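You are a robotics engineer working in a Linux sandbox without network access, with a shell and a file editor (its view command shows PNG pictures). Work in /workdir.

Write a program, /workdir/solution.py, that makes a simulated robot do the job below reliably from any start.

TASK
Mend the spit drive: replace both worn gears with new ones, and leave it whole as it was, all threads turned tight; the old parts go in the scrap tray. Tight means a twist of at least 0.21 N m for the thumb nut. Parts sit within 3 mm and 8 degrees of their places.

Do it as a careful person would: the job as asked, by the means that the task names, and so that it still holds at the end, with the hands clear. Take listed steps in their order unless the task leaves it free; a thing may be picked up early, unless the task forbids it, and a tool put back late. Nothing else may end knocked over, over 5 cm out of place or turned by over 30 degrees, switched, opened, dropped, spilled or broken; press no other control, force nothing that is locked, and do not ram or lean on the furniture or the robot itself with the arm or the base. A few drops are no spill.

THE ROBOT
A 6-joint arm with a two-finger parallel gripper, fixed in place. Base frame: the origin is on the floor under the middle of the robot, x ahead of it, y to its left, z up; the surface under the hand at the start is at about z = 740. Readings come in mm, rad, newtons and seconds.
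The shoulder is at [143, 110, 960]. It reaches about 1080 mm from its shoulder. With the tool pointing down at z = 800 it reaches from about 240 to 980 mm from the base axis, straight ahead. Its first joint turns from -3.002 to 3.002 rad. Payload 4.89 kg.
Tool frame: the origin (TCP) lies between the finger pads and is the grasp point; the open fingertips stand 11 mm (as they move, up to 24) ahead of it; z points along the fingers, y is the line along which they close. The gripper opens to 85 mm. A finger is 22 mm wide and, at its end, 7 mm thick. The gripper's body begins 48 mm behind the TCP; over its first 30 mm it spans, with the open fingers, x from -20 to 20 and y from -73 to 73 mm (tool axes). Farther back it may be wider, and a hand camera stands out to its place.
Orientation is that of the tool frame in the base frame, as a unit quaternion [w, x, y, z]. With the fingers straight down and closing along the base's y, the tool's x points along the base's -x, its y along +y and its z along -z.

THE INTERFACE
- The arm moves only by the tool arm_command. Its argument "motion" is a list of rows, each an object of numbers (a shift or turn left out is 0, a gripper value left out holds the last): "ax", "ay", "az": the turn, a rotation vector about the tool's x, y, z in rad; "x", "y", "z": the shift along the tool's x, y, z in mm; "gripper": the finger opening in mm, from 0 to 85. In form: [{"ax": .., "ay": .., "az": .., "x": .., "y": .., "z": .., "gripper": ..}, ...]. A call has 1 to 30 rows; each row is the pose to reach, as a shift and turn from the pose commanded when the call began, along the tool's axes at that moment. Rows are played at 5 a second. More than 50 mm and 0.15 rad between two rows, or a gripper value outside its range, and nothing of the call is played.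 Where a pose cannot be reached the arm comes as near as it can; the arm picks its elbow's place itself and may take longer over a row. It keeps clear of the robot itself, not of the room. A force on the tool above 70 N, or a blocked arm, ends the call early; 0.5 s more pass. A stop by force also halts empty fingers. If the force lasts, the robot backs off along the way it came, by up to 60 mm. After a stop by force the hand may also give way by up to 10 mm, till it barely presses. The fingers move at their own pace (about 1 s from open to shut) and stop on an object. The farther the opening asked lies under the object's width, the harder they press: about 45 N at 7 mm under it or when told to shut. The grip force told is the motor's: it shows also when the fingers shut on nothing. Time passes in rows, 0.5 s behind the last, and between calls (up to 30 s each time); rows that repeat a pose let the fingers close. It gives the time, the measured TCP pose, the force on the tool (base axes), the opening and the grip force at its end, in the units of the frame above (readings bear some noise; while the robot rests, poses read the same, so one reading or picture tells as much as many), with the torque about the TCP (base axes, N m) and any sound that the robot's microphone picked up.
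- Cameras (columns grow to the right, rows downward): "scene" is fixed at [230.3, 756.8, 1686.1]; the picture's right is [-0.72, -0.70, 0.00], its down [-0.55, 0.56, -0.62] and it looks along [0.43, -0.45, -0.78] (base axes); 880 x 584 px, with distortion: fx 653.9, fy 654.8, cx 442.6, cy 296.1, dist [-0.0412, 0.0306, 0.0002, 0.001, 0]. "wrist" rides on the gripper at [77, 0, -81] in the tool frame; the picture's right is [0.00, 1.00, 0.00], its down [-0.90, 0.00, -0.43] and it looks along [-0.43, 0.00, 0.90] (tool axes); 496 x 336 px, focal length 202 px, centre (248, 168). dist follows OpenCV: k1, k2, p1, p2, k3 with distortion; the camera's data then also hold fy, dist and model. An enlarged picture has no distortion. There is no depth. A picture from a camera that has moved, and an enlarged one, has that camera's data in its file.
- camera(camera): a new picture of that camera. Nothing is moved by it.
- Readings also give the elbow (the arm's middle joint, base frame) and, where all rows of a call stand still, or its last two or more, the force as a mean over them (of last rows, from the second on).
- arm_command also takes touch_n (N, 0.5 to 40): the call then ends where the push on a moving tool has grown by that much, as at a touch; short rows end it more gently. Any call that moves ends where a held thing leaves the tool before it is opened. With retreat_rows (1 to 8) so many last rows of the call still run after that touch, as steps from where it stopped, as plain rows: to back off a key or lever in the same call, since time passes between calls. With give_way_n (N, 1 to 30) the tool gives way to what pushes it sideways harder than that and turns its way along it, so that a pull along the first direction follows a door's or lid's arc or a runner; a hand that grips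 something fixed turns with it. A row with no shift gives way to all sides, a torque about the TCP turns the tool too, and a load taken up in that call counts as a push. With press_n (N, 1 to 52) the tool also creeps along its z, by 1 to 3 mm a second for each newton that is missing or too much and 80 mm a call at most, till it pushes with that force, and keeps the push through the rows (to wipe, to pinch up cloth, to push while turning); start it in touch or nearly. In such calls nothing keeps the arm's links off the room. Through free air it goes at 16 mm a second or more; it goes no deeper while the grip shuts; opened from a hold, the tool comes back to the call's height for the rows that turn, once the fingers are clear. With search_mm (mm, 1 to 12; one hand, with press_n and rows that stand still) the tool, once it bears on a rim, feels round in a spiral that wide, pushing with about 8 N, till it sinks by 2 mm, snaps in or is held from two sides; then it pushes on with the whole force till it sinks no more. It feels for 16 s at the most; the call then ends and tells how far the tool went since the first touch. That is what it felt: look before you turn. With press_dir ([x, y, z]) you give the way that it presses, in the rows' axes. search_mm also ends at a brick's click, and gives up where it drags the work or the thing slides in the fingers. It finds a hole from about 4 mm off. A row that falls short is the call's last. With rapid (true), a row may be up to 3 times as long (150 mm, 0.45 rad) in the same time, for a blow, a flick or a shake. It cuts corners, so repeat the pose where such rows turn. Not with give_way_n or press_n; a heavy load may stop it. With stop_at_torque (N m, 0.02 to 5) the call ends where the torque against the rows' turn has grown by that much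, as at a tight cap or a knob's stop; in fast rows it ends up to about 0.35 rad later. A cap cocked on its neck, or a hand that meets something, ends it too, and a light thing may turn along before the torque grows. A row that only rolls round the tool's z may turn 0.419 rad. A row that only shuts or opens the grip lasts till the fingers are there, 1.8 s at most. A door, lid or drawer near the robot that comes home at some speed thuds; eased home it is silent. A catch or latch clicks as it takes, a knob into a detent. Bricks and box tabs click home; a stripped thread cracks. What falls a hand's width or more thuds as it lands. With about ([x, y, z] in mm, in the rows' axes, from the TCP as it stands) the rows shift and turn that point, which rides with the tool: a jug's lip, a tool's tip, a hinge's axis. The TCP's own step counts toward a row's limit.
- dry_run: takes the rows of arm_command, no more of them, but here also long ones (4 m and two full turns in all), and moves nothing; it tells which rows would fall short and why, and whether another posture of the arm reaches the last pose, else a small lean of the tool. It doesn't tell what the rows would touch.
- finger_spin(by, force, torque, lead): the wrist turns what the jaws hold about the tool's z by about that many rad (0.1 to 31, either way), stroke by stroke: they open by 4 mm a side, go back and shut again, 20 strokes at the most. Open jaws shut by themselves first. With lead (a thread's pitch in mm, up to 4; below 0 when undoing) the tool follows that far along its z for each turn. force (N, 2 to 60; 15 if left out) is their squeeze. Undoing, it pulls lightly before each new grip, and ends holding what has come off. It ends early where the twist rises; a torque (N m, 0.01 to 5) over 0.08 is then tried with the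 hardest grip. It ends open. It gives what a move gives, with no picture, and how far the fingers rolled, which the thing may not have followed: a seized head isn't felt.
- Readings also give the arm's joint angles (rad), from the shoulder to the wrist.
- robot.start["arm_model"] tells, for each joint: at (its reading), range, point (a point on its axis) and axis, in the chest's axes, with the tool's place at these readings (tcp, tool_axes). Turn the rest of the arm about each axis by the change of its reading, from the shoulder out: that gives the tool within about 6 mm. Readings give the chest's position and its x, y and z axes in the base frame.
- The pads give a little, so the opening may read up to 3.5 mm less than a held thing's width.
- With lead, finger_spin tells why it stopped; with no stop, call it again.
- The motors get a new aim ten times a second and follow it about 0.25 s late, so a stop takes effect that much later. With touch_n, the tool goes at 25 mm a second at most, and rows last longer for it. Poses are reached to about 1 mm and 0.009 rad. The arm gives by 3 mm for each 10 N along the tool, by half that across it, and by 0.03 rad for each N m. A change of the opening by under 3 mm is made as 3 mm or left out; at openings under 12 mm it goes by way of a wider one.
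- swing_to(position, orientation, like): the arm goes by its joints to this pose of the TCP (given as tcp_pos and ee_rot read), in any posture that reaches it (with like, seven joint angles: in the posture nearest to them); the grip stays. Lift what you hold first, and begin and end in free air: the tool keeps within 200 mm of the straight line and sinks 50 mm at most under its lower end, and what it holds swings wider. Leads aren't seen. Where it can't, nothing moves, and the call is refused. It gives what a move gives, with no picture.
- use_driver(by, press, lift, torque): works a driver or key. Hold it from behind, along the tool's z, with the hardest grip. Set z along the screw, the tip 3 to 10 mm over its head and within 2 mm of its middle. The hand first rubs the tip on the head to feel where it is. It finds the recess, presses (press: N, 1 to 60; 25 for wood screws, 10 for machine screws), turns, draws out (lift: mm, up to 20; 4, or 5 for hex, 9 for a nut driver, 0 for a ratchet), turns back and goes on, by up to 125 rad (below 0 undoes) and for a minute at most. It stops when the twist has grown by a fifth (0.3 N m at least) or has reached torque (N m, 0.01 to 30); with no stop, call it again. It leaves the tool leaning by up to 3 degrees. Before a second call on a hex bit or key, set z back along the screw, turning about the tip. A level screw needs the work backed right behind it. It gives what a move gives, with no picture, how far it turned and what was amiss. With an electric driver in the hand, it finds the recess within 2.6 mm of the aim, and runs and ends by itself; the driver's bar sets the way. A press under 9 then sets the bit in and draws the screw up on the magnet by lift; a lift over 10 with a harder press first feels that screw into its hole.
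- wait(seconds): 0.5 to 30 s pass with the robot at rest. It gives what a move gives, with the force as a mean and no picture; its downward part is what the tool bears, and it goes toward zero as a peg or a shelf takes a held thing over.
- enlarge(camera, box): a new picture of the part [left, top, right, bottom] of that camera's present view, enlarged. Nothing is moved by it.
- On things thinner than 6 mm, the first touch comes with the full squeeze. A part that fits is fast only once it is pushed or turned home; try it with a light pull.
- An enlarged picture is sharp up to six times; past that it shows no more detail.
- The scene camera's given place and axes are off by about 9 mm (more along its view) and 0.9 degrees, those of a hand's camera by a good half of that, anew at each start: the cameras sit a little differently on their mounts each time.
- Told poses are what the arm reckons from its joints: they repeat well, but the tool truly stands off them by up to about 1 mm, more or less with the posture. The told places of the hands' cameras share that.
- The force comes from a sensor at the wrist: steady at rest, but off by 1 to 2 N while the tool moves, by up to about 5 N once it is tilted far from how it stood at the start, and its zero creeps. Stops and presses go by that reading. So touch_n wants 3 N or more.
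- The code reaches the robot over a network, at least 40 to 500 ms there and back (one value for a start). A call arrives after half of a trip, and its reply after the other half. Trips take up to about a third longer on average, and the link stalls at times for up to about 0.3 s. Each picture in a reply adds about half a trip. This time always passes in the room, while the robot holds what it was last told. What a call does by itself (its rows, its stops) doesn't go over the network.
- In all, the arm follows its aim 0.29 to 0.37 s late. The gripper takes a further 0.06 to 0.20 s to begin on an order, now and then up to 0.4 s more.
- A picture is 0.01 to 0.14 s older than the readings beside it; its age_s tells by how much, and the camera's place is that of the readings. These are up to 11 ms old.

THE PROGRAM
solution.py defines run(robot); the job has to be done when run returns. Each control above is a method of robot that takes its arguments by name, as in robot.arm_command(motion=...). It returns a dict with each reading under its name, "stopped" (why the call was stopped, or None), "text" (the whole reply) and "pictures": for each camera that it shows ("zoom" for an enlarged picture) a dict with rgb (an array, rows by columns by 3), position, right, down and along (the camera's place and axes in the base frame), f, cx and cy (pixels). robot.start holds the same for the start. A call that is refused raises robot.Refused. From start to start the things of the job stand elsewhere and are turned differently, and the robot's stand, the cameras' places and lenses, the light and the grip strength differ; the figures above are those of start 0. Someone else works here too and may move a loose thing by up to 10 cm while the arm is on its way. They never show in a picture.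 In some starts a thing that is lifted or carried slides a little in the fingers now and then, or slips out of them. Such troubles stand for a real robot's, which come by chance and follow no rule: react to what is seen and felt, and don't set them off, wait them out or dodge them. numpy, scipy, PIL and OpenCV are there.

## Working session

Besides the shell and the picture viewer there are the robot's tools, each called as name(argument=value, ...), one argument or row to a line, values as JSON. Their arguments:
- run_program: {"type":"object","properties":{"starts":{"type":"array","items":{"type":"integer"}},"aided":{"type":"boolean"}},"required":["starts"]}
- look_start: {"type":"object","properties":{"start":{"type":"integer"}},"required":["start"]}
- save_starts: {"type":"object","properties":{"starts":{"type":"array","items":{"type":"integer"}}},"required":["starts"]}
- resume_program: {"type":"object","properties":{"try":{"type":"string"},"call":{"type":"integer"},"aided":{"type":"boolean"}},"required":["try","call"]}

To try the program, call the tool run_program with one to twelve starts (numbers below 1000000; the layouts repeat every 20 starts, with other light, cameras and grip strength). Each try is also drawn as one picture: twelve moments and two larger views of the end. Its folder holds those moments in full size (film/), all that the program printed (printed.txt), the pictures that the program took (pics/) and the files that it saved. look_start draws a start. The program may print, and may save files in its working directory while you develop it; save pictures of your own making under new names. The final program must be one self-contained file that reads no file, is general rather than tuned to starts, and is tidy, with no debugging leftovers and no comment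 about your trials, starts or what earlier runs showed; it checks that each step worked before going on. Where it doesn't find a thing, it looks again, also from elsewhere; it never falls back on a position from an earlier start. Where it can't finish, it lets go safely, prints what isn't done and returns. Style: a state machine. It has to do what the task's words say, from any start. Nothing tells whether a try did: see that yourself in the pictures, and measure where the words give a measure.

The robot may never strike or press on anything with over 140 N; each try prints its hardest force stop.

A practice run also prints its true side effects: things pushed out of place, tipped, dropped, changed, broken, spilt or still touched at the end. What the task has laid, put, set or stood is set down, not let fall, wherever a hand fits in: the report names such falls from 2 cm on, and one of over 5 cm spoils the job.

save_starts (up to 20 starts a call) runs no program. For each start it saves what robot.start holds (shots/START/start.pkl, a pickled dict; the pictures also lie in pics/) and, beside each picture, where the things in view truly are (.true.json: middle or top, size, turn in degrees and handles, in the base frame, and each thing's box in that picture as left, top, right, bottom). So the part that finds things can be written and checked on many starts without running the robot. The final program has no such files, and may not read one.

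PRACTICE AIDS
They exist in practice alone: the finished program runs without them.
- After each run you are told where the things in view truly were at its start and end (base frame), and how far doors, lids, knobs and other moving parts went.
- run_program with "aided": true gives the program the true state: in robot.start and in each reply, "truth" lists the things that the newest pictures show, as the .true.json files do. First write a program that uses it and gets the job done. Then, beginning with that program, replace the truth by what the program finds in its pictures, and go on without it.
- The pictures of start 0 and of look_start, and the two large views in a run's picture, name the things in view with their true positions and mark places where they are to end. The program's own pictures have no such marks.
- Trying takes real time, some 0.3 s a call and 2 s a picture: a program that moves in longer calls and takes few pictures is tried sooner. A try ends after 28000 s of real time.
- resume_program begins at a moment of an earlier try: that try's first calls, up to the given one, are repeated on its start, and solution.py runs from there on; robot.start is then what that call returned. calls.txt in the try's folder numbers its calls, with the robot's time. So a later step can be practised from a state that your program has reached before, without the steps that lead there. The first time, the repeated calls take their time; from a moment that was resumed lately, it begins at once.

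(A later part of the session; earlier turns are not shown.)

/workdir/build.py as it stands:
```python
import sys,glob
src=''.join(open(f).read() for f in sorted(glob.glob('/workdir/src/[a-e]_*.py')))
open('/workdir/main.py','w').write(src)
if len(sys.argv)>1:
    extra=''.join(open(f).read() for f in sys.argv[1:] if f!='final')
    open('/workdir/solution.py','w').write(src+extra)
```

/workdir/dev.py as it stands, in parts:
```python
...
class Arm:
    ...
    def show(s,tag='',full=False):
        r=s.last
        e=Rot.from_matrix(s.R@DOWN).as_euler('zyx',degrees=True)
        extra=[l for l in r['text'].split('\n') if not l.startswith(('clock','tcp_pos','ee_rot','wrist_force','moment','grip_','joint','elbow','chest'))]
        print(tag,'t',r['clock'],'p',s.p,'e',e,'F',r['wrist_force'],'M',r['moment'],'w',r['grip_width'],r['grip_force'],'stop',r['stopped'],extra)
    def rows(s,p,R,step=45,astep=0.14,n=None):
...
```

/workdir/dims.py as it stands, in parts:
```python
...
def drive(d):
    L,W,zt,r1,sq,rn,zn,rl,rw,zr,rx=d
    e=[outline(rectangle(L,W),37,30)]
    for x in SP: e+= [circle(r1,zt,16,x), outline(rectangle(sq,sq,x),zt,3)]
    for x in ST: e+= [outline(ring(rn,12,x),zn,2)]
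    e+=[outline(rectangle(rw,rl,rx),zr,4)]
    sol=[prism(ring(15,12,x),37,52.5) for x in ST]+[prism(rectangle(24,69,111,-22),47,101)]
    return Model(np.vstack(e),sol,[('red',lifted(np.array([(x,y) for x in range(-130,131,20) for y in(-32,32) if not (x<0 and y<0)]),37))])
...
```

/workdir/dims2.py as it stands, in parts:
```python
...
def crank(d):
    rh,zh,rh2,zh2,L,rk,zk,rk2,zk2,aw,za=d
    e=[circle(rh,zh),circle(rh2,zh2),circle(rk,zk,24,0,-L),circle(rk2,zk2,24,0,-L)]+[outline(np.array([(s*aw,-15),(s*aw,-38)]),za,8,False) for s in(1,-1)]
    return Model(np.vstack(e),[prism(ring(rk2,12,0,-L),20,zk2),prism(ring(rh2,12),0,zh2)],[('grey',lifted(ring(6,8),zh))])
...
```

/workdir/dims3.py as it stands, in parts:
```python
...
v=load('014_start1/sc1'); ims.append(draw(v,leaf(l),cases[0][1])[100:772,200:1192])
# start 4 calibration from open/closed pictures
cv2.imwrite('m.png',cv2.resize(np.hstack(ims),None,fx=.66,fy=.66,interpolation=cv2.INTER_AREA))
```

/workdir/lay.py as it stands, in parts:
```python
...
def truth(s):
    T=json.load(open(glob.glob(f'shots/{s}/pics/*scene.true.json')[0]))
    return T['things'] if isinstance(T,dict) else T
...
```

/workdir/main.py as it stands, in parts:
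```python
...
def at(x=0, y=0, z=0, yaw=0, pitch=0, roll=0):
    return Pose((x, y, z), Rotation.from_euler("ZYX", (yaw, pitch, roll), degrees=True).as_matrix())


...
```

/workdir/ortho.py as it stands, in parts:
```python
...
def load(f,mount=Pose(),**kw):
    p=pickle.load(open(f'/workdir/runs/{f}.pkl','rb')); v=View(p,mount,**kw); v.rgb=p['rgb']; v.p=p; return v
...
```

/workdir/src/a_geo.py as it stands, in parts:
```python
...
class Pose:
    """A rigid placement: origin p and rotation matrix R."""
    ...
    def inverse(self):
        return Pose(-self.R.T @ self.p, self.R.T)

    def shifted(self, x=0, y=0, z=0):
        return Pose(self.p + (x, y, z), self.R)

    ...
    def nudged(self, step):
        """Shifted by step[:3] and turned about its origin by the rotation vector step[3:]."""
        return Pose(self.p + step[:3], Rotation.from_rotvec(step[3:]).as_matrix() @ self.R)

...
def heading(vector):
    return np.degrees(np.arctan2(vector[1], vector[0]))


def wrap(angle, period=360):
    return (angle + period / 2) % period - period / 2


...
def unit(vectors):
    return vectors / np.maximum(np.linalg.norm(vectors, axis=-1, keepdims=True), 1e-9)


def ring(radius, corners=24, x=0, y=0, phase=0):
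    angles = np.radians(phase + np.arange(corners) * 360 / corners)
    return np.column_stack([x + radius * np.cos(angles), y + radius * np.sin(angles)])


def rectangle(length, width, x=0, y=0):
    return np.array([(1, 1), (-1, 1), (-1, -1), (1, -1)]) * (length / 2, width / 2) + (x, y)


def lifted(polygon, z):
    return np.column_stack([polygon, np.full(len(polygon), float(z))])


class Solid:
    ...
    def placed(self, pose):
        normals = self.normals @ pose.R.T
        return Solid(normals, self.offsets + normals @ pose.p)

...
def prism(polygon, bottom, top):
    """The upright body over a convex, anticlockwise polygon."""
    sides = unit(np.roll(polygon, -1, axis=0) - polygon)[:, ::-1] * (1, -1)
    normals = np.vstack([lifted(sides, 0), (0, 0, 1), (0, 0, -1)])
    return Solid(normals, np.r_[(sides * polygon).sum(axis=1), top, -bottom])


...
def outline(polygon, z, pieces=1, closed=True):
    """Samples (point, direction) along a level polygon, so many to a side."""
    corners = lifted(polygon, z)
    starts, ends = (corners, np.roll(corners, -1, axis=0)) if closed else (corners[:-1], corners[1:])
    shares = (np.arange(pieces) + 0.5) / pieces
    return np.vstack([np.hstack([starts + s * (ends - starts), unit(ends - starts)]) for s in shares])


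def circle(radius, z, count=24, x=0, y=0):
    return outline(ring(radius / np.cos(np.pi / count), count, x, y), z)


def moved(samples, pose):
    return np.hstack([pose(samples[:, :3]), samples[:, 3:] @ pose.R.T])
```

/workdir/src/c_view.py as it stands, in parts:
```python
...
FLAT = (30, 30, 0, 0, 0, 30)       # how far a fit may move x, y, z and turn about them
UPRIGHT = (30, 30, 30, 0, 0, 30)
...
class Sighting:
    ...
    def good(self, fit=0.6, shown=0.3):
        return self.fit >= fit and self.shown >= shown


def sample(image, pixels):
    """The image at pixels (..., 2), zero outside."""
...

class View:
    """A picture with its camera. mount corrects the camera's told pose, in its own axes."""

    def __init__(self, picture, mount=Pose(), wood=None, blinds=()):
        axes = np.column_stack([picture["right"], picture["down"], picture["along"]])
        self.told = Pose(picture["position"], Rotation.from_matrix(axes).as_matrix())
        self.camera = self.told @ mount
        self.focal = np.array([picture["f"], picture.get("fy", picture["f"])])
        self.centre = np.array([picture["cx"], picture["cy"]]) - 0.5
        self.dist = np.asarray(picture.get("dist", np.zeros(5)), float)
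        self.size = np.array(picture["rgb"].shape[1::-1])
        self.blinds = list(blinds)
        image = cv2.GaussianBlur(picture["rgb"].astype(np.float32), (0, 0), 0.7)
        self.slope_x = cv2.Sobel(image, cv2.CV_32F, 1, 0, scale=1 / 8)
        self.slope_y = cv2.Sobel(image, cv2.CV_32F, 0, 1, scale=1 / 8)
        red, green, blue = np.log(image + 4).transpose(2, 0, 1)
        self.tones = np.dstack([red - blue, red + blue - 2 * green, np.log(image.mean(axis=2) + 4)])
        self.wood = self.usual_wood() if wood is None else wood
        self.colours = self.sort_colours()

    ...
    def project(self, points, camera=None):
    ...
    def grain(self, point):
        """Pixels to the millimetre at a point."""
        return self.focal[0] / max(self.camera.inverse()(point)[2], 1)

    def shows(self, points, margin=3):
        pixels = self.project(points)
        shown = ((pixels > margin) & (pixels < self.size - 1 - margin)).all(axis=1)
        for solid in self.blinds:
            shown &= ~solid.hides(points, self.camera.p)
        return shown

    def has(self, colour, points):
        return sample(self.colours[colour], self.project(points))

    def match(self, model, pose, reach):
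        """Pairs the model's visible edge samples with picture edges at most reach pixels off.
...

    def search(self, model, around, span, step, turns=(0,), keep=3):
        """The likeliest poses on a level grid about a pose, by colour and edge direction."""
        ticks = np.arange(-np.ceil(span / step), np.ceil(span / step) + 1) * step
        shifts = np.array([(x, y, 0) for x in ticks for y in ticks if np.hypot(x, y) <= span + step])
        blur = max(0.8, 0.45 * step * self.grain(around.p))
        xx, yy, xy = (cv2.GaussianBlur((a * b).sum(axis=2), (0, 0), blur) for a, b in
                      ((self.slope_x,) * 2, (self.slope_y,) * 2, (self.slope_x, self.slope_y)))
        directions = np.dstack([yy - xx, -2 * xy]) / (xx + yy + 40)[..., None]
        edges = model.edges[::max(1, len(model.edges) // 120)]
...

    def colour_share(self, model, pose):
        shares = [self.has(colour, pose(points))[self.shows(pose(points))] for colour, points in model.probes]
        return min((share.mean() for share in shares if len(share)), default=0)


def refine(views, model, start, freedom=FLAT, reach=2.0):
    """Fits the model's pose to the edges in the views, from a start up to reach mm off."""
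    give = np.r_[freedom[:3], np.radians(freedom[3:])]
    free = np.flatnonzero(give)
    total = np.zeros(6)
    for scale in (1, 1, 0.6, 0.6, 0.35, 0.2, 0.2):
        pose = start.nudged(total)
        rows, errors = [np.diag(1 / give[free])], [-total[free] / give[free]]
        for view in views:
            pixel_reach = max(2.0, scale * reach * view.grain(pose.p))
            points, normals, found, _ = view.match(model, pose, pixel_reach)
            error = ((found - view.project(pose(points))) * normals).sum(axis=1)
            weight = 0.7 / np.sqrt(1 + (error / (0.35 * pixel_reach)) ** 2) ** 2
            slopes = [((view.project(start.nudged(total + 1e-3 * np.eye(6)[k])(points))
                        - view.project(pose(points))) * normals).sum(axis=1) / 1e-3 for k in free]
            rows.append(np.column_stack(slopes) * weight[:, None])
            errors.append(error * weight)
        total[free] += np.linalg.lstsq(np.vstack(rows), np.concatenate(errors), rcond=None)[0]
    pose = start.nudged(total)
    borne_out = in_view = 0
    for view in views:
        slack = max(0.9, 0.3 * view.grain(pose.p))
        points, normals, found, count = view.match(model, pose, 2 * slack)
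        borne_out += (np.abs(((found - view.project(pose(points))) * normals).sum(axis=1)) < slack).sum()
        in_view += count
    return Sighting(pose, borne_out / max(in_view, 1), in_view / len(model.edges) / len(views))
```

```bash
cd /workdir && cat > src/b_parts.py <<'E'

# ---------------------------------------------------------------------------- the parts

TABLE = 740                 # height of the table top, until it has been felt

# Places in the drive's frame: origin on the table under its middle, x toward the crank.
SPITS = (63, -21, -105)
PINS = (21, -63)
STUDS = (154, -154)
CRANK_SHAFT = 105
RIB = 21
GEAR_SEAT, COVER_SEAT, NUT_SEAT, THREAD_START, CRANK_SEAT = 8, 34, 37, 44, 48
PITCH = 1.15                # of the studs' thread
TRAY_FLOOR = 4
CRANK_REST = 16             # set down, the crank tips onto the end of its arm by this much


@dataclass
class Model:
    """What a thing looks like and how it is held, in a frame at the middle of its foot."""
    edges: np.ndarray           # samples (point, direction) of its edges
    probes: list                # (colour, points) that show on it
    solids: list                # its bulk
    period: float = 360         # the turn after which it looks the same
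    grip: tuple = (0, 0, 0)     # where the fingertips end when they hold it
    width: float = 0            # what the fingers read when they hold it
    round: bool = False         # whether it can be gripped from any side
    middle: np.ndarray = field(init=False)
    radius: float = field(init=False)
    surface: np.ndarray = field(init=False)

    def __post_init__(self):
        points = self.edges[:, :3]
        self.middle = (points.min(axis=0) + points.max(axis=0)) / 2
        self.radius = np.linalg.norm((points - self.middle)[:, :2], axis=1).max()
        points = points[::max(1, len(points) // 60)]
        self.surface = np.vstack([points, points * (1, 1, 0)])


def toothed(teeth, root, z):
    """Edge samples round a gear's teeth at one height."""
    flank = np.array([(root, 1.9), (root + 3.75, 1.86), (root + 6.35, 0.7)])
    next_root = at(yaw=360 / teeth)((root, -1.9, 0))[:2]
    tooth = outline(np.vstack([flank * (1, -1), flank[::-1], next_root]), z, closed=False)
    return np.vstack([moved(tooth, at(yaw=k * 360 / teeth)) for k in range(teeth)])


def idler_model(colour):
    tooth = prism(np.array([(10, -1.9), (18, -1.9), (20.6, -0.7), (20.6, 0.7), (18, 1.9), (10, 1.9)]), -1, 10)
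    return Model(np.vstack([toothed(12, 14.25, 10), toothed(12, 14.25, 0), circle(8, 24), circle(4.2, 24, 16)]),
                 [(colour, lifted(np.vstack([ring(12, 12), ring(17, 12)]), 10))],
                 [prism(ring(8, 12), 9, 24), prism(ring(14.25, 12), -1, 10)]
                 + [tooth.placed(at(yaw=30 * k)) for k in range(12)],
                 period=30, grip=(0, 0, 12.6), width=15.4, round=True)


def spit_model():
    return Model(np.vstack([toothed(16, 20.25, 10), circle(7.5, 45)]), [("brass", lifted(ring(16, 12), 10))],
                 [prism(ring(9, 12), 9, 43.5)], period=22.5, grip=(0, 0, 34), width=17.5, round=True)


def nut_model():
    rim = ring(15.05, 12)
    return Model(np.vstack([outline(rim, 16, 3), outline(rim, 5, 2), circle(4.3, 16, 16)]),
                 [("black", lifted(ring(10, 12), 16))], [prism(rim, 4, 16)],
                 period=30, grip=(0, 0, 3), width=28.8, round=True)


def crank_model():
    arm = [outline(np.array([(x, -15), (x, -37)]), 16.5, 6, closed=False) for x in (6.6, -6.6)]
    return Model(np.vstack([circle(11, 18), circle(11.9, 17), circle(6, 53, y=-48), circle(8.9, 50, y=-48)] + arm),
                 [("grey", np.vstack([lifted(ring(6, 8), 18), [(0, y, 16.5) for y in (-16, -20, -24)]]))],
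                 [prism(ring(11.9, 12), 0, 17), prism(ring(8.9, 12, y=-48), 16, 50),
                  prism(rectangle(13, 50, y=-32), 12, 16)],
                 grip=(0, 0, 2.6), width=24)


def plate_edges(z):
    sides = outline(rectangle(340, 80.2), z, 40)
    ends = np.abs(sides[:, 4]) > 0.5
    return np.vstack([sides[~ends], sides[ends][::3], outline(rectangle(8.3, 41.4, RIB), z + 22.3, 4)])


def plate_probes(z):
    spots = [(x, y) for x in range(-150, 151, 25) for y in (-30, 30) if y > 0 or 0 < x < 80]
    return "red", lifted(np.array(spots), z)


def cover_model():
    holes = [circle(10, 3, 16, x) for x in SPITS + (CRANK_SHAFT,)] + [circle(5, 3, 12, x) for x in STUDS]
    return Model(np.vstack([plate_edges(3)] + holes), [plate_probes(3)],
                 [prism(rectangle(10, 43, RIB), 3, 25), prism(rectangle(340, 80), 0, 3)],
                 grip=(RIB, 0, 5), width=10)


def drive_model():
    """The closed drive."""
    tops = [circle(7.5, 53, 16, x) for x in SPITS] + [outline(rectangle(6.5, 6.5, x), 53, 3) for x in SPITS]
    nuts = [outline(ring(15.05, 12, x), 53, 2) for x in STUDS]
    return Model(np.vstack([plate_edges(37)] + tops + nuts),
                 [plate_probes(37), ("brass", lifted(np.vstack([ring(5.8, 4, x) for x in SPITS]), 53)),
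                  ("black", lifted(np.vstack([ring(9, 4, x) for x in STUDS]), 53))],
                 [prism(ring(15, 12, x), 37, 52.5) for x in STUDS] + [prism(rectangle(26, 70, 111, -22), 48, 101)])


def shaft_model():
    """The bare top of the crank gear, in the frame that the crank has on it."""
    return Model(np.vstack([circle(4, 10), circle(7.5, 0)]), [], [prism(ring(5, 12), 0, 9)], period=1)


def tray_model():
    rims = np.vstack([outline(rectangle(130.5, 100.5), 28, 20), outline(rectangle(126, 96), 29, 10)])
    straight = (np.abs(rims[:, 0]) < 56) | (np.abs(rims[:, 1]) < 41)
    floor = np.array([(x, y) for x in range(-48, 49, 16) for y in (-30, 30)] + [(0, 0)])
    return Model(rims[straight], [("grey", lifted(floor, 15))], [], period=180)


def leaflet_model():
    """The instruction card: it leans back from its front edge, which runs along x."""
    face = at(roll=63)
    paper = np.array([(x, y) for x in range(-200, 201, 50) for y in (10, 100, 190, 285)])
    return Model(moved(outline(rectangle(421, 297, y=148.5), 0, 24), face), [("grey", face(lifted(paper, 0)))], [])


NEW_GEAR, WORN_GEAR, SPIT_GEAR = idler_model("white"), idler_model("brown"), spit_model()
NUT, CRANK, COVER, DRIVE = nut_model(), crank_model(), cover_model(), drive_model()
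SHAFT, TRAY, LEAFLET = shaft_model(), tray_model(), leaflet_model()

# The room that the larger things take up.
DRIVE_BULK = [prism(rectangle(340, 80), 0, 37), prism(rectangle(320, 22), 0, 60), prism(rectangle(390, 24), 0, 7)]
TRAY_BULK = [prism(rectangle(131, 101), 0, 30)]
LEAFLET_BULK = [prism(np.array([(0, 0), (195, 0), (140, 268), (133, 268)]), -211, 211).placed(at(yaw=90, roll=90))]


@dataclass(eq=False)
class Part:
    """A loose thing and what is known of it."""
    name: str
    model: Model
    pose: Pose
    seat: Pose = None       # its place in the drive
    done: bool = False      # whether it is where it has to end

E
cat > src/d_arm.py <<'E'

# ---------------------------------------------------------------------------- the arm

class Setback(Exception):
    """A step did not work; its state is begun afresh."""


DOWN = Pose(R=np.diag([-1.0, 1.0, -1.0]))
CAMERA_SEAT = at(77, 0, -81, pitch=-25.5) @ at(yaw=90)      # the wrist camera in the tool frame
WRIST_PICTURE = np.array([496, 336])


def hand_at(point, yaw, lean=0):
    """The tool pointing down, its camera trailing on the heading yaw, its fingers tipped ahead by lean."""
    return at(*point, yaw=yaw, pitch=-lean) @ DOWN


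def hand_yaw(tool):
    return (tool @ DOWN).yaw


def fingertip(opening):
    """How far the fingertips stand ahead of the TCP."""
    return np.interp(opening, (16, 30, 45, 85), (24.6, 23.8, 21.9, 11.1))


def finger_boxes(opening):
    """Boxes (low corner, high corner) round the fingers and their links, in the tool frame."""
    tip, half = fingertip(opening), opening / 2
    boxes = [((-11.5, half - 0.3, tip - 38), (11.5, half + 8, tip)),
             ((-11.5, half + 5, tip - 45), (11.5, half + 15, tip - 13)),
             ((-19, half + 2, -38), (19, half / 2 + 42, tip - 36)),
             ((-20, half / 2 + 8, -80), (20, 73, -38))]
    return boxes + [((low[0], -high[1], low[2]), (high[0], -low[1], high[2])) for low, high in boxes]


def finger_solids(tool, opening):
    return [prism(rectangle(*np.subtract(high, low)[:2], *np.add(high, low)[:2] / 2), low[2], high[2]).placed(tool)
            for low, high in finger_boxes(opening)]


def hand_points(opening):
    """Points all over the fingers, the camera and the wrist, in the tool frame."""
    points = [lifted(ring(44, 10), z) for z in range(-260, -79, 45)]
    for low, high in finger_boxes(opening) + [((45, -25, -125), (105, 25, -58))]:
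        ticks = [np.linspace(a, b, 2 + int((b - a) / 16)) for a, b in zip(low, high)]
        points.append(np.array(list(itertools.product(*ticks))))
    return np.vstack(points)


class Arm:
    """The robot's moves and readings. It keeps track of the commanded pose, which rows start from."""

    def __init__(self, robot):
        self.robot = robot
        self.facing = 0         # the heading about which the hand turns to either side
        self.read(robot.start)
        self.aim = self.tool
        points = np.array(robot.start["arm_model"]["point"]) + robot.start["chest position"]
        sideways = np.array(robot.start["arm_model"]["axis"][1])
        upper, fore = (np.linalg.norm(np.cross(link, sideways)) for link in np.diff(points[2:5], axis=0))
        tcp = np.array(robot.start["arm_model"]["tcp"]) + robot.start["chest position"]
        self.shoulder, self.span = points[0], upper + fore
        self.offset = (points[5] - points[0]) @ sideways
        self.wrist = np.linalg.norm(np.cross(points[6] - points[5], robot.start["arm_model"]["axis"][6]))
        self.hand = np.linalg.norm(np.cross(tcp - points[5], robot.start["arm_model"]["axis"][5]))

    def read(self, reply):
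        self.tool = Pose(reply["tcp_pos"], Rotation.from_quat(np.roll(reply["ee_rot"], -1)).as_matrix())
        self.width, self.text, self.stopped = reply["grip_width"], reply["text"], reply["stopped"]
        self.swing = np.degrees(reply["joint angles"][0])

    def spare_reach(self, tool):
        """By how much the arm could stretch farther than this pose needs."""
        knuckle = tool((0, 0, -self.hand)) - self.shoulder
        out = np.sqrt(max(knuckle[:2] @ knuckle[:2] - self.offset ** 2, 1))
        plane = at(yaw=heading(knuckle) - np.degrees(np.arctan2(self.offset, out))).R
        link = unit(np.cross(tool.R[:, 2], plane[:, 1]))
        return self.span - np.linalg.norm(plane @ (out, 0, knuckle[2]) - self.wrist * link)

    def turn_range(self):
        """The headings that the hand may take: within its last joint's range, the camera off the far side."""
        swing = self.facing + wrap(self.swing - self.facing)
        return max(self.facing - 112.5, swing - 165), min(self.facing + 112.5, swing + 165)

    def between(self, start, end, step):
        """Poses from start to end, the hand turning by way of the side that it faces."""
        angles = np.array([Rotation.from_matrix((pose @ DOWN).R).as_euler("ZYX", degrees=True) for pose in (start, end)])
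        angles[:, 0] = self.facing + wrap(angles[:, 0] - self.facing)
        turn = angles[1] - angles[0]
        count = int(np.ceil(max(np.linalg.norm(end.p - start.p) / step, np.linalg.norm(turn) / 7.5, 1)))
        return [at(*start.p + k / count * (end.p - start.p), *angles[0] + k / count * turn) @ DOWN
                for k in range(1, count + 1)]

    def play(self, rows, end, **options):
        """Sends rows that end at a pose; tells whether they ran through."""
        start = self.aim
        self.read(self.robot.arm_command(motion=rows, **options))
        self.aim = self.tool if self.stopped or "out of reach" in self.text else end
        if "out of reach" in self.text:
            raise Setback("a pose was out of reach")
        if not self.stopped:
            return True
        if "by as much as was asked" in self.stopped:
            way = unit(end.p - start.p)
            self.aim = Pose(start.p + way * ((self.tool.p - start.p) @ way), start.R)
        elif "torque" not in self.stopped:
            raise Setback("the held part slipped out" if "left the tool" in self.stopped else "the arm was blocked")
        return False

    def follow(self, poses, opening=None, **options):
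        for first in range(0, len(poses), 22):
            batch, rows = poses[first:first + 22], []
            for pose in batch:
                shift = self.aim.inverse() @ pose
                values = np.r_[shift.p, Rotation.from_matrix(shift.R).as_rotvec()]
                rows.append(dict(zip(("x", "y", "z", "ax", "ay", "az"), values.tolist())))
                if opening is not None:
                    rows[-1]["gripper"] = float(opening)
            if not self.play(rows, batch[-1], **options):
                return False
        return True

    def move(self, *targets, step=40, opening=None):
        """Goes through free air by way of the targets, and trims the tracked pose by the reading."""
        poses = []
        for start, end in zip((self.aim,) + targets, targets):
            poses += self.between(start, end, step) + [end]
        self.follow(poses, opening)
        error = np.r_[self.tool.p - self.aim.p, Rotation.from_matrix(self.tool.R @ self.aim.R.T).as_rotvec()]
        self.aim = self.aim.nudged(error * (0.8 if np.linalg.norm(error[:3]) > 1.5 else 0.3))

    def feel(self, target, force, slow=0, creep=1.5):
        """Goes straight to the target, creeping over the last stretch; tells whether it met something."""
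        way = target.p - self.aim.p
        near = target.shifted(*-unit(way) * min(slow, np.linalg.norm(way)))
        poses = self.between(self.aim, near, 5) + (self.between(near, target, creep) if slow else [])
        return not self.follow(poses, touch_n=force)

    def grip(self, opening):
        self.play([{"gripper": float(opening)}], self.aim)

    def roll_rows(self, angle, sink, step=23):
        count = int(np.ceil(max(abs(angle) / step, 1)))
        return [{"az": float(np.radians(angle) * k / count), "z": float(sink * k / count)} for k in range(1, count + 1)]

    def roll(self, angle, sink=0, step=23, **options):
        """Turns the tool clockwise about its axis while it sinks; tells whether it ran through."""
        return self.play(self.roll_rows(angle, sink, step), self.aim @ at(z=sink, yaw=angle), **options)

    def regrip(self, yaw, height, opening):
        """Opens the upright hand, rolls it to a heading and height, and shuts it again."""
        angle = wrap(hand_yaw(self.aim) - self.facing) - wrap(yaw - self.facing)
        sink = self.aim.p[2] - height
        rows = self.roll_rows(angle, sink)
        rows = [{"gripper": float(opening)}] + rows + [rows[-1], dict(rows[-1], gripper=0.0)]
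        self.play(rows, self.aim @ at(z=sink, yaw=angle))

    def tighten(self, torque):
        """Turns what is between the fingers clockwise; tells whether the twist rose to the torque."""
        self.read(self.robot.finger_spin(by=1.2, force=25, torque=torque, lead=PITCH))
        self.aim = self.tool
        return "rose to the torque" in self.text


class Eyes:
    """The two cameras, with what has been learnt of their mounts and colours."""

    def __init__(self, robot, arm):
        self.robot, self.arm = robot, arm
        self.mounts = {"wrist": Pose(), "scene": Pose()}
        self.woods = {"wrist": None, "scene": None}
        self.slack = None       # how far the arm's readings lie off the told place of its camera

    def scene(self):
        picture = self.robot.camera(camera="scene")["pictures"]["scene"]
        return View(picture, self.mounts["scene"], self.woods["scene"], finger_solids(self.arm.tool, self.arm.width))

    def wrist(self, point=None, radius=None):
        """A picture from the hand: the whole view, or enlarged to a radius about a point."""
        box = None if point is None else self.box(point, radius)
        if box is None:
            picture = self.robot.camera(camera="wrist")["pictures"]["wrist"]
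        else:
            picture = self.robot.enlarge(camera="wrist", box=box)["pictures"]["zoom"]
        tool = told_pose(picture) @ CAMERA_SEAT.inverse()
        slack = self.arm.tool.p - tool.p
        self.slack = slack if self.slack is None else self.slack + 0.2 * (slack - self.slack)
        tool = tool.shifted(*self.slack)
        view = View(dict(picture, position=picture["position"] + self.slack), self.mounts["wrist"],
                    self.woods["wrist"], finger_solids(tool, self.arm.width))
        view.tool = tool
        return view

    def box(self, point, radius):
        lens = self.robot.start["pictures"]["wrist"]
        local = (self.arm.tool @ CAMERA_SEAT @ self.mounts["wrist"]).inverse()(point)
        half = WRIST_PICTURE / 2 * max(lens["f"] * radius / max(local[2], 1) / (WRIST_PICTURE[1] / 2), 1 / 6)
        if half[1] > 0.45 * WRIST_PICTURE[1]:
            return None
        middle = np.clip(local[:2] / local[2] * lens["f"] + (lens["cx"], lens["cy"]), half, WRIST_PICTURE - half)
        return [int(round(edge)) for edge in np.r_[middle - half, middle + half]]

E
python3 - <<'E'
s=open('/workdir/src/c_view.py').read()
s=s.replace('''class View:
''','''def told_pose(picture):
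    axes = np.column_stack([picture["right"], picture["down"], picture["along"]])
    return Pose(picture["position"], Rotation.from_matrix(axes).as_matrix())


class View:
''').replace('''        axes = np.column_stack([picture["right"], picture["down"], picture["along"]])
        self.told = Pose(picture["position"], Rotation.from_matrix(axes).as_matrix())
''','''        self.told = told_pose(picture)
''').replace('''        self.blinds = list(blinds)
''','''        self.blinds = list(blinds)      # bodies that are known to block the view
        self.tool = None                # where the hand was, if the camera rides on it
''')
a=s.index("    def search("); b=s.index("    def colour_share")
s=s[:a]+'''    def edge_directions(self, blur):
        """Per pixel, the doubled direction of the edges nearby; shorter where they are faint or mixed."""
        xx, yy, xy = (cv2.GaussianBlur((a * b).sum(axis=2), (0, 0), blur) for a, b in
                      ((self.slope_x,) * 2, (self.slope_y,) * 2, (self.slope_x, self.slope_y)))
        return np.dstack([yy - xx, -2 * xy]) / (xx + yy + 40)[..., None]

    def colour_agreement(self, model, pose, shifts):
        return np.mean([self.has(colour, shifts[:, None] + pose(points)).mean(axis=1)
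                        for colour, points in model.probes] or [np.ones(len(shifts))], axis=0)

    def search(self, model, around, span, step, swing=180, keep=3):
        """The likeliest poses on a level grid about a pose, turned by up to swing either way."""
        ticks = np.arange(-np.ceil(span / step), np.ceil(span / step) + 1) * step
        shifts = lifted(np.stack(np.meshgrid(ticks, ticks), axis=-1).reshape(-1, 2), 0)
        shifts = shifts[np.linalg.norm(shifts, axis=1) <= span + step]
        if model.probes:
            colour, points = model.probes[0]
            core = around(lifted(ring(9, 6), 0) + (0, 0, points[:, 2].mean()))
            if model is LEAFLET:
                core = around(points)
            shifts = shifts[self.has(colour, shifts[:, None] + core).mean(axis=1) > 0.15]
        if not len(shifts):
            return []
        directions = self.edge_directions(max(0.8, 0.45 * step * self.grain(around.p)))
        edges = model.edges[np.random.default_rng(0).permutation(len(model.edges))[:140]]
        swing, notch = min(swing, model.period / 2), np.degrees(1.2 * step / model.radius)
        found = []
        for turn in np.linspace(-swing, swing, 1 + 2 * int(np.ceil(swing / notch))):
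            pose = Pose(around.p, at(yaw=turn).R @ around.R)
            agreement = self.colour_agreement(model, pose, shifts)
            likely = np.argsort(-agreement)[:1200]
            likely = likely[agreement[likely] > 0.4]
            if not len(likely):
                continue
            points = shifts[likely, None] + pose(edges[:, :3])
            pixels = self.project(points)
            u, v = np.moveaxis(unit(self.project(points + 0.1 * edges[:, 3:] @ pose.R.T) - pixels), -1, 0)
            seen = sample(directions, pixels)
            scores = (seen[..., 0] * (u * u - v * v) + seen[..., 1] * 2 * u * v).mean(axis=1) + 0.5 * agreement[likely]
            found += [(scores[i], pose, shifts[likely[i]]) for i in np.argsort(-scores)[:20 * keep]]
        best = []
        for _, pose, shift in sorted(found, key=lambda entry: -entry[0]):
            if all(np.linalg.norm(pose.p + shift - other.p) > max(2.5 * step, 0.2 * span / keep) for other in best):
                best.append(pose.shifted(*shift))
            if len(best) == keep:
                break
        return best

'''+s[b:]
s=s.replace("for share in shares if len(share)), default=0)","for share in shares if len(share)), default=1)")
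s+='''
def sightings(view, model, around, span, step, swing=180, freedom=FLAT, keep=3):
    """Fitted poses of the model within span of a pose, with its colours in place; the best first."""
    fitted = [refine([view], model, pose, freedom, 1.5 * step) for pose in view.search(model, around, span, step, swing, keep)]
    return sorted((seen for seen in fitted if view.colour_share(model, seen.pose) > 0.55), key=lambda seen: -seen.fit)


def calibrate(views, drive):
    """The wrist camera's mount and the drive's pose that best explain the views; the height is given."""
    mount, poses = Pose(), []
    for view in views:
        seen = sightings(view, DRIVE, drive, 30, 2.0, 5, (10, 10, 10, 1, 1, 3), keep=2)
        if not seen or not seen[0].good(0.55, 0.15):
            raise Setback("the drive does not show in a close picture")
        poses.append(seen[0].pose)
    values = np.zeros(9)
    for _ in range(3):
        matches = [view.match(DRIVE, pose, 2.5) for view, pose in zip(views, poses)]

        def errors(values):
            mount, pose = Pose().nudged(values[:6]), drive.nudged(np.r_[values[6:8], 0, 0, 0, values[8]])
            return np.concatenate([((found - view.project(pose(points), view.told @ mount)) * normals).sum(axis=1)
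                                   for view, (points, normals, found, _) in zip(views, matches)])

        values = least_squares(errors, values, loss="soft_l1", f_scale=0.4, x_scale=[1] * 3 + [0.005] * 3 + [1, 1, 0.005]).x
        mount = Pose().nudged(values[:6])
        poses = [drive.nudged(np.r_[values[6:8], 0, 0, 0, values[8]])] * len(views)
        for view in views:
            view.camera = view.told @ mount
    if np.median(np.abs(errors(values))) > 0.7:
        raise Setback("the pictures of the drive do not agree")
    return mount, poses[0]

'''
open('/workdir/src/c_view.py','w').write(s)
E
python3 build.py && cat > t1.py <<'E'
from ortho import *
from lay import truth
import time,glob
np.set_printoptions(precision=1,suppress=True,linewidth=200)
for s in range(20):
    d=pickle.load(open(f'shots/{s}/start.pkl','rb')); T=truth(s); t0=time.time()
    v=View(d['pictures']['scene']); cov=[t for t in T if t['name']=='drive cover'][0]; P=at(*cov['centre'][:2],740,cov['yaw'])
    S=sightings(v,DRIVE,at(500,0,740),1000,6,freedom=UPRIGHT); t1=time.time()
    out=[(((P.inverse()@x.pose).p),round((P.inverse()@x.pose).yaw,1),round(x.fit,2),round(x.shown,2),round(float(v.colour_share(DRIVE,x.pose)),2)) for x in S]
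    print(s,v.wood.round(2),round(t1-t0,1),out)
E
python3 t1.py 2>&1 | sed 's/np.float64//g;s/array//g'
```

```text
0 [ 0.6 -0.1] 1.3 [(([-17.3,   6.7,  -0.4]), (0.2), (0.72), 0.9, 0.59)]
1 [ 0.6 -0. ] 1.1 [(([ -4.9, -11.4,  -4.4]), (-0.8), (0.73), 0.82, 0.59)]
2 [ 0.6 -0. ] 1.3 [(([ 6.6, -4. ,  0.6]), (0.3), (0.73), 0.83, 0.66)]
3 [ 0.6 -0. ] 1.3 []
4 [ 0.5 -0. ] 1.2 [(([19.5,  6.3,  3.3]), (-0.8), (0.76), 0.88, 0.61)]
5 [0.8 0. ] 1.1 []
6 [ 0.6 -0. ] 1.3 []
7 [ 0.6 -0.1] 1.2 [(([ -7.7, -11.8,  -1.4]), (-0.1), (0.76), 0.9, 0.68)]
8 [ 0.6 -0.1] 1.2 [(([-11.4,  -6.8,   7.1]), (0.5), (0.75), 0.85, 0.58)]
9 [ 0.5 -0.1] 1.3 []
10 [ 0.6 -0. ] 1.2 []
11 [ 0.6 -0. ] 1.4 [(([-4.3,  7.2,  2.8]), (1.3), (0.71), 0.83, 0.56)]
12 [ 0.6 -0. ] 1.1 [(([  6.4, -12.7,   0.8]), (-0.2), (0.74), 0.85, 0.6)]
13 [0.5 0. ] 1.3 []
14 [ 0.7 -0.1] 1.5 []
15 [0.4 0. ] 1.2 []
16 [ 0.6 -0.1] 1.3 []
17 [ 0.6 -0.1] 1.4 []
18 [ 0.5 -0. ] 1.3 []
19 [ 0.4 -0. ] 1.3 []
```

```bash
cd /workdir && python3 - <<'E'
s=open('/workdir/src/c_view.py').read()
a=s.index("    def colour_share"); b=s.index("def refine(")
s=s[:a]+'''    def colour_shares(self, model, pose):
        """For each of the model's colours, the share of its places in view that show it."""
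        shares = [self.has(colour, pose(points))[self.shows(pose(points))] for colour, points in model.probes]
        return [share.mean() for share in shares if len(share)] or [1]


'''+s[b:]
s=s.replace("view.colour_share(model, seen.pose) > 0.55","view.colour_shares(model, seen.pose)[0] > 0.55")
s=s.replace('''def calibrate(views, drive):''','''def sight_drive(view, around, span):
    """The closed drive in a picture from afar, told from its reverse by the shafts' places; or None."""
    for seen in sightings(view, DRIVE, around, span, 6, freedom=UPRIGHT):
        ways = [seen, refine([view], DRIVE, seen.pose @ at(yaw=180), UPRIGHT)]
        best = max(ways, key=lambda way: way.fit + np.mean(view.colour_shares(DRIVE, way.pose)))
        if best.good(0.55, 0.4):
            return best.pose
    return None


def calibrate(views, drive):''')
open('/workdir/src/c_view.py','w').write(s)
E
python3 build.py && cat > t1.py <<'E'
from ortho import *
from lay import truth
import time,glob
np.set_printoptions(precision=1,suppress=True,linewidth=200)
f=lambda P,x:(f'{(P.inverse()@x.pose).p} {(P.inverse()@x.pose).yaw:.0f} f{x.fit:.2f} s{x.shown:.2f}')
for s in range(20):
    d=pickle.load(open(f'shots/{s}/start.pkl','rb')); T=truth(s); t0=time.time()
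    v=View(d['pictures']['scene']); cov=[t for t in T if t['name']=='drive cover'][0]; P=at(*cov['centre'][:2],740,cov['yaw'])
    D=sight_drive(v,at(500,0,740),1000); t1=time.time()
    if D is None: print(s,'NONE'); continue
    print(s,round(t1-t0,1),(P.inverse()@D).p,round((P.inverse()@D).yaw,1),end=' | ')
    v.camera=P@D.inverse()@v.camera
    t=[t for t in T if t['name']=='scrap tray'][0]; TP=at(*t.get('centre',t.get('top'))[:2],740,t['yaw'])
    print('tray',[f(TP,x) for x in sightings(v,TRAY,P,650,5,keep=3) if x.fit>.3],end=' ')
    print('leaf',[f(P,x) for x in sightings(v,LEAFLET,P@at(0,150),300,10,swing=40,freedom=UPRIGHT,keep=2)][:1],end=' ')
    G=[np.array(t['centre']) for t in T if t['name']=='idler gear']
    print('gear',[f'{min(np.linalg.norm(x.pose.p[:2]-g[:2]) for g in G):.0f} f{x.fit:.2f}' for x in sightings(v,NEW_GEAR,P,650,3,keep=5) if x.fit>.25],round(time.time()-t1,1))
E
python3 t1.py 2>&1 | sed "s/np.float64//g;s/array//g;s/'//g"
```

```text
0 1.1 [-17.3   6.7  -0.4] 0.2 | tray [[-4.3  0.   0. ] 0 f0.76 s1.00, [-265.4  272.5    0. ] -21 f0.42 s1.00, [-222.1  473.6    0. ] -16 f0.37 s1.00] leaf [[112.6  78.6  10.2] 0 f0.69 s1.00] gear [] 5.5
1 1.2 [ -4.9 -11.4  -4.4] -0.8 | tray [[-1.3  0.2  0. ] -1 f0.79 s1.00, [-114.6  548.3    0. ] 60 f0.41 s1.00, [-27.9 327.4   0. ] -33 f0.37 s1.00] leaf [[106.4  98.1   0.7] -7 f0.44 s1.00] gear [] 5.0
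2 1.3 [ 6.6 -4.   0.6] 0.3 | tray [[-8.6  2.4  0. ] 179 f0.67 s1.00, [-270.7 -237.1    0. ] 94 f0.42 s1.00] leaf [[-19.7 150.9  11.9] 5 f0.55 s1.00] gear [495 f0.30, 272 f0.27, 462 f0.26, 571 f0.25] 4.7
3 1.3 [-7.   6.3  6.9] -0.2 | tray [[-24.4   2.6   0. ] 1 f0.64 s1.00, [442.2 342.5   0. ] -90 f0.45 s1.00, [403.3 217.2   0. ] -95 f0.34 s1.00] leaf [[ 24.7 162.7   4. ] 12 f0.56 s1.00] gear [465 f0.28] 4.7
4 1.1 [19.5  6.3  3.3] -0.8 | tray [[-0.3  0.6  0. ] -0 f0.83 s1.00, [-327.2  224.9    0. ] -11 f0.51 s1.00, [ -8.9 348.9   0. ] -25 f0.38 s1.00] leaf [[ 99.6 155.5  13.6] 10 f0.55 s0.97] gear [550 f0.26] 4.5
5 1.3 [-0.7  2.8  0.7] -0.2 | tray [[-2.6  0.8  0. ] -0 f0.81 s1.00, [-81.6 436.8   0. ] -27 f0.50 s1.00, [-277.3  296.     0. ] -22 f0.34 s1.00] leaf [[114.  144.1  19.9] 11 f0.54 s1.00] gear [] 4.6
6 1.3 [ -7.2 -10.5   8.1] -0.2 | tray [[ -8.3 -12.6   0. ] 4 f0.46 s1.00, [-531.1  181.7    0. ] -20 f0.40 s1.00, [-474.9  426.8    0. ] -12 f0.40 s1.00] leaf [[-108.    88.3   10.1] 9 f0.61 s1.00] gear [] 4.9
7 1.2 [ -7.7 -11.8  -1.4] -0.1 | tray [[-276.5  315.6    0. ] -17 f0.50 s1.00, [-102.   436.6    0. ] 76 f0.50 s1.00, [-211.9  490.5    0. ] -17 f0.39 s1.00] leaf [[ -7.5 175.9  14.7] 7 f0.62 s1.00] gear [535 f0.27] 4.7
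8 1.3 [-11.4  -6.8   7.1] 0.5 | tray [[-137.1  371.7    0. ] 60 f0.38 s1.00, [-424.9  528.1    0. ] -15 f0.33 s1.00] leaf [[-67.6 139.9  11.1] -1 f0.48 s1.00] gear [] 5.0
9 1.3 [  6.8  13.1 -18.9] -0.1 | tray [[-234.9  319.8    0. ] -24 f0.53 s1.00, [-458.   562.6    0. ] -26 f0.37 s1.00] leaf [[-121.6  132.4    5.1] 11 f0.46 s0.91] gear [4 f0.84, 635 f0.25] 4.5
10 1.4 [-17.2   2.8  -3.3] -0.2 | tray [[-204.4  259.6    0. ] -41 f0.53 s1.00, [-366.   268.3    0. ] -34 f0.51 s1.00, [-10.9  -6.4   0. ] 9 f0.38 s1.00] leaf [[ 28.  134.5   0.9] -12 f0.62 s1.00] gear [459 f0.28, 764 f0.27] 5.0
11 1.4 [-4.3  7.2  2.8] 1.3 | tray [[-187.2 -258.5    0. ] 81 f0.42 s1.00, [-400.  -399.1    0. ] 94 f0.37 s1.00] leaf [[  4.8 126.1   5.8] -11 f0.65 s1.00] gear [417 f0.30] 4.8
12 1.1 [  6.4 -12.7   0.8] -0.2 | tray [[-256.9  388.6    0. ] 104 f0.45 s1.00, [-571.6  442.5    0. ] 40 f0.34 s1.00, [-3.1 -4.6  0. ] 9 f0.33 s1.00] leaf [[-61.1 120.8   9.5] 3 f0.49 s1.00] gear [] 5.3
13 1.1 [-8.5 -2.2  8.7] 0.2 | tray [[-355.   282.7    0. ] 88 f0.45 s1.00, [-216.3  325.2    0. ] -27 f0.42 s1.00] leaf [[ 87.7 126.8  19.6] -2 f0.62 s1.00] gear [490 f0.28] 4.8
14 1.5 [  2.3  12.3 -12.5] -0.4 | tray [[-123.2  347.6    0. ] -42 f0.59 s1.00, [-279.   350.8    0. ] -40 f0.44 s1.00, [-261.8  640.5    0. ] -37 f0.39 s1.00] leaf [[-39.5 199.7   3.5] -1 f0.71 s1.00] gear [364 f0.28, 560 f0.26] 4.8
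15 1.3 [ 3.6  1.3 -6.7] 0.5 | tray [[-280.1 -397.8    0. ] 0 f0.59 s1.00, [-555.3 -396.3    0. ] -0 f0.58 s1.00, [-280.8 -496.4    0. ] 0 f0.39 s1.00] leaf [[-43.3 133.4   2.8] 7 f0.42 s1.00] gear [] 5.2
16 1.3 [0.5 2.7 7.2] 0.6 | tray [[-299.6  231.3    0. ] -26 f0.62 s1.00, [-137.1  245.3    0. ] -31 f0.44 s1.00, [-149.3 -481.9    0. ] 3 f0.34 s1.00] leaf [[-52.   93.3  14.6] 1 f0.48 s1.00] gear [408 f0.26] 5.0
17 1.3 [-21.8 -13.2 -17.9] 1.3 | tray [[-210.8  649.9    0. ] -76 f0.36 s1.00, [-484.3  380.4    0. ] 27 f0.34 s1.00] leaf [[ 40.6 180.2   6.2] -1 f0.56 s1.00] gear [231 f0.30, 439 f0.30, 236 f0.29] 5.1
18 1.3 [10.7 13.5 17.2] -0.6 | tray [[-250.   286.5    0. ] 65 f0.42 s1.00, [-513.7  343.5    0. ] 27 f0.37 s1.00] leaf [[ 17.6 132.    7.7] -1 f0.76 s1.00] gear [455 f0.27] 5.2
19 1.6 [  3.  -18.2   3.6] 0.4 | tray [[-216.3 -411.2    0. ] 90 f0.50 s1.00, [-505.5 -411.8    0. ] -89 f0.44 s1.00] leaf [[-50.2 138.1  11.2] 9 f0.56 s1.00] gear [] 6.9
```

```bash
cd /workdir && python3 - <<'E'
s=open('/workdir/src/c_view.py').read()
a=s.index("    def colour_agreement"); b=s.index("        if not len(shifts):")
s=s[:a]+'''    def colour_agreement(self, model, pose, shifts):
        """How well the model's colours show on it, and its main colour does not show round it."""
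        if not model.probes:
            return np.ones(len(shifts))
        on = np.mean([self.has(colour, shifts[:, None] + pose(points)).mean(axis=1) for colour, points in model.probes], axis=0)
        return on - 0.6 * self.has(model.probes[0][0], shifts[:, None] + pose(model.surround)).mean(axis=1)

    def search(self, model, around, span, step, swing=180, keep=3):
        """The likeliest poses on a level grid about a pose, turned by up to swing either way."""
        ticks = np.arange(-np.ceil(span / step), np.ceil(span / step) + 1) * step
        shifts = lifted(np.stack(np.meshgrid(ticks, ticks), axis=-1).reshape(-1, 2), 0)
        shifts = shifts[np.linalg.norm(shifts, axis=1) <= span + step]
        if model.probes:
            colour, points = model.probes[0]
            core = around(lifted(ring(9, 6), points[:, 2].mean()))
            shifts = shifts[self.has(colour, shifts[:, None] + core).mean(axis=1) > 0.15]
'''+s[b:]
s=s.replace("likely = np.argsort(-agreement)[:1200]\n            likely = likely[agreement[likely] > 0.4]","likely = np.argsort(-agreement)[:800]\n            likely = likely[agreement[likely] > 0.25]")
s=s.replace("+ 0.5 * agreement[likely]","+ agreement[likely]")
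s=s.replace("max(2.5 * step, 0.2 * span / keep)","max(2.5 * step, min(0.2 * span, model.radius))")
s=s.replace("[:20 * keep]]","[:40 * keep]]")
a=s.index("    fitted = [refine([view]"); b=s.index("    return sorted((seen")
s=s[:a]+'''    fitted, fine = [], min(step, 1 + model.radius / 60)
    for pose in view.search(model, around, span, step, swing, keep):
        if step > 1.5 * fine:
            pose, = view.search(model, pose, 1.5 * step, fine, np.degrees(2 * step / model.radius), 1) or [pose]
        fitted.append(refine([view], model, pose, freedom, 1.5 * fine))
'''+s[b:]
open('/workdir/src/c_view.py','w').write(s)
s=open('/workdir/src/b_parts.py').read()
s=s.replace('''    surface: np.ndarray = field(init=False)
''','''    surface: np.ndarray = field(init=False)     # points all over it
    surround: np.ndarray = field(init=False)    # points just outside it
''').replace('''        self.surface = np.vstack([points, points * (1, 1, 0)])
''','''        self.surface = np.vstack([points, points * (1, 1, 0)])
        ways = lifted(ring(1, 16), 0)
        extremes = self.edges[(self.edges[:, :3] @ ways.T).argmax(axis=0), :3]
        self.surround = extremes + ways * (8 + self.radius / 10)
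''')
s=s.replace('''    """The instruction card: it leans back from its front edge, which runs along x."""
    face = at(roll=63)
    paper = np.array([(x, y) for x in range(-200, 201, 50) for y in (10, 100, 190, 285)])
    return Model(moved(outline(rectangle(421, 297, y=148.5), 0, 24), face)''','''    """The instruction card, which leans back toward y."""
    face = at(z=132.3, roll=63)
    paper = np.array([(x, y) for x in range(-200, 201, 50) for y in (-138, -46, 46, 138)])
    return Model(moved(outline(rectangle(421, 297), 0, 24), face)''').replace("[(0, 0), (195, 0), (140, 268), (133, 268)]","[(-68, 0), (128, 0), (73, 268), (66, 268)]")
open('/workdir/src/b_parts.py','w').write(s)
E
python3 build.py && sed -i 's/P@at(0,150),300/P@at(0,200),300/' t1.py && python3 t1.py 2>&1 | sed "s/np.float64//g;s/array//g;s/'//g" | cut -d'|' -f2
```

```text
 tray [[-4.2  0.1  0. ] -0 f0.75 s1.00, [-345.3  153.1    0. ] 1 f0.34 s1.00, [ 59.1 293.7   0. ] -29 f0.32 s1.00] leaf [[117.6 155.2   5.6] -2 f0.78 s1.00] gear [1 f0.79, 1 f0.78] 9.1
 tray [[-0.2  0.2  0. ] -0 f0.86 s1.00, [-357.9  252.6    0. ] 83 f0.44 s1.00] leaf [[115.9 165.5   1.1] -6 f0.40 s1.00] gear [1 f0.86, 2 f0.79] 9.0
 tray [[-1.8  2.3  0. ] 180 f0.78 s1.00, [  42.5 -507.1    0. ] 45 f0.35 s1.00] leaf [[-10.5 221.3  11. ] 5 f0.53 s1.00] gear [2 f0.82, 2 f0.67] 7.9
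 tray [[-1.8  6.   0. ] 0 f0.74 s1.00, [126.  472.7   0. ] -148 f0.48 s1.00, [ 187.7 -342.9    0. ] -160 f0.36 s1.00] leaf [[  4.9 223.3  10.7] 13 f0.47 s1.00] gear [3 f0.70, 2 f0.69] 7.6
 tray [[-0.3  0.6  0. ] -0 f0.82 s1.00, [-167.4  312.8    0. ] -16 f0.53 s1.00, [ 46.3 460.5   0. ] -21 f0.41 s1.00] leaf [[ 94.5 238.5   3.6] 9 f0.57 s0.98] gear [1 f0.83, 1 f0.74, 129 f0.26] 6.9
 tray [[-2.6  0.8  0. ] -0 f0.80 s1.00, [-370.2  261.5    0. ] -79 f0.47 s1.00, [339.2  -5.3   0. ] 0 f0.38 s1.00] leaf [[112.  225.2   2.9] 12 f0.41 s1.00] gear [1 f0.82, 1 f0.64] 8.4
 tray [[-4.2  1.3  0. ] 0 f0.84 s1.00, [-175.1  344.     0. ] -18 f0.37 s1.00] leaf [[-113.4  163.8    7.5] 7 f0.62 s1.00] gear [1 f0.80, 1 f0.73] 9.0
 tray [[-3.4  0.   0. ] -0 f0.77 s1.00, [-386.2 -402.     0. ] 0 f0.50 s0.80, [-464.8  243.5    0. ] 4 f0.41 s1.00] leaf [[ -8.7 254.3   7.7] 5 f0.66 s1.00] gear [1 f0.75, 1 f0.71] 7.9
 tray [[-0.7 -1.1  0. ] 1 f0.82 s1.00, [-519.1  220.1    0. ] -1 f0.38 s1.00, [-122.9  343.6    0. ] -28 f0.37 s1.00] leaf [[-65.7 207.3   9.4] -1 f0.53 s1.00] gear [1 f0.75, 1 f0.73] 7.8
 tray [[-2.6  0.8  0. ] 0 f0.62 s1.00, [  92.3 -403.8    0. ] 1 f0.47 s1.00] leaf [[-132.7  202.7    3.8] 11 f0.52 s0.91] gear [4 f0.93, 6 f0.84, 210 f0.27] 6.6
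 tray [[-15.3  -0.1   0. ] -0 f0.61 s1.00, [ 68.4 576.9   0. ] -20 f0.33 s1.00] leaf [[ 42.6 200.6  -0.3] -12 f0.65 s1.00] gear [2 f0.83, 1 f0.80] 8.2
 tray [[-1.6  0.4  0. ] -180 f0.77 s1.00] leaf [[ 17.9 193.1   6.2] -11 f0.61 s1.00] gear [2 f0.85, 1 f0.80, 233 f0.28] 6.5
 tray [[-0.7  0.6  0. ] -1 f0.61 s1.00, [-433.8   14.9    0. ] 41 f0.43 s1.00, [-572.6  305.2    0. ] 28 f0.35 s1.00] leaf [[-61.6 198.3   6.8] 1 f0.69 s1.00] gear [2 f0.79, 2 f0.76] 7.5
 tray [[-4.1 -0.7  0. ] -0 f0.87 s1.00, [-354.1  283.8    0. ] 88 f0.46 s1.00] leaf [[122.6 203.6   3.5] -2 f0.50 s1.00] gear [2 f0.78, 2 f0.76] 7.4
 tray [[-11.8   0.5   0. ] -0 f0.87 s1.00, [-261.8  347.2    0. ] 57 f0.55 s1.00, [-121.8  344.8    0. ] -37 f0.51 s1.00] leaf [[-38.1 266.6   3.2] -1 f0.69 s1.00] gear [6 f0.81, 4 f0.61, 99 f0.29] 6.8
 tray [[-0.4 -3.1  0. ] -0 f0.51 s1.00, [-189.1  294.7    0. ] -82 f0.46 s1.00, [  -3.5 -399.2    0. ] -0 f0.37 s1.00] leaf [[-65.7 213.4  -7.1] 8 f0.53 s1.00] gear [1 f0.69, 3 f0.47] 8.5
 tray [[0.3 0.3 0. ] -0 f0.82 s1.00, [-78.  328.3   0. ] -26 f0.54 s1.00, [-520.2  236.7    0. ] -91 f0.45 s1.00] leaf [[-38.7 178.5   0.6] -0 f0.65 s1.00] gear [1 f0.83, 2 f0.74] 7.9
 tray [[0.8 1.4 0. ] 0 f0.65 s1.00, [-693.4 -417.5    0. ] 85 f0.42 s0.71, [-601.1 -417.6    0. ] -91 f0.39 s0.99] leaf [[ 41.9 248.5   5.5] -1 f0.55 s1.00] gear [2 f0.71, 2 f0.60] 8.1
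 tray [[-3.1 -1.4  0. ] 0 f0.59 s1.00, [-257.7  289.3    0. ] 67 f0.38 s1.00] leaf [[ 18.8 199.5   7.8] -1 f0.74 s1.00] gear [4 f0.78] 7.9
 tray [[-0.   0.9  0. ] 0 f0.52 s1.00, [-677.4 -396.2    0. ] -1 f0.52 s1.00, [-505.9 -409.1    0. ] 90 f0.31 s1.00] leaf [[-68.8 212.8   3. ] 11 f0.67 s1.00] gear [1 f0.73, 1 f0.56] 8.3
```

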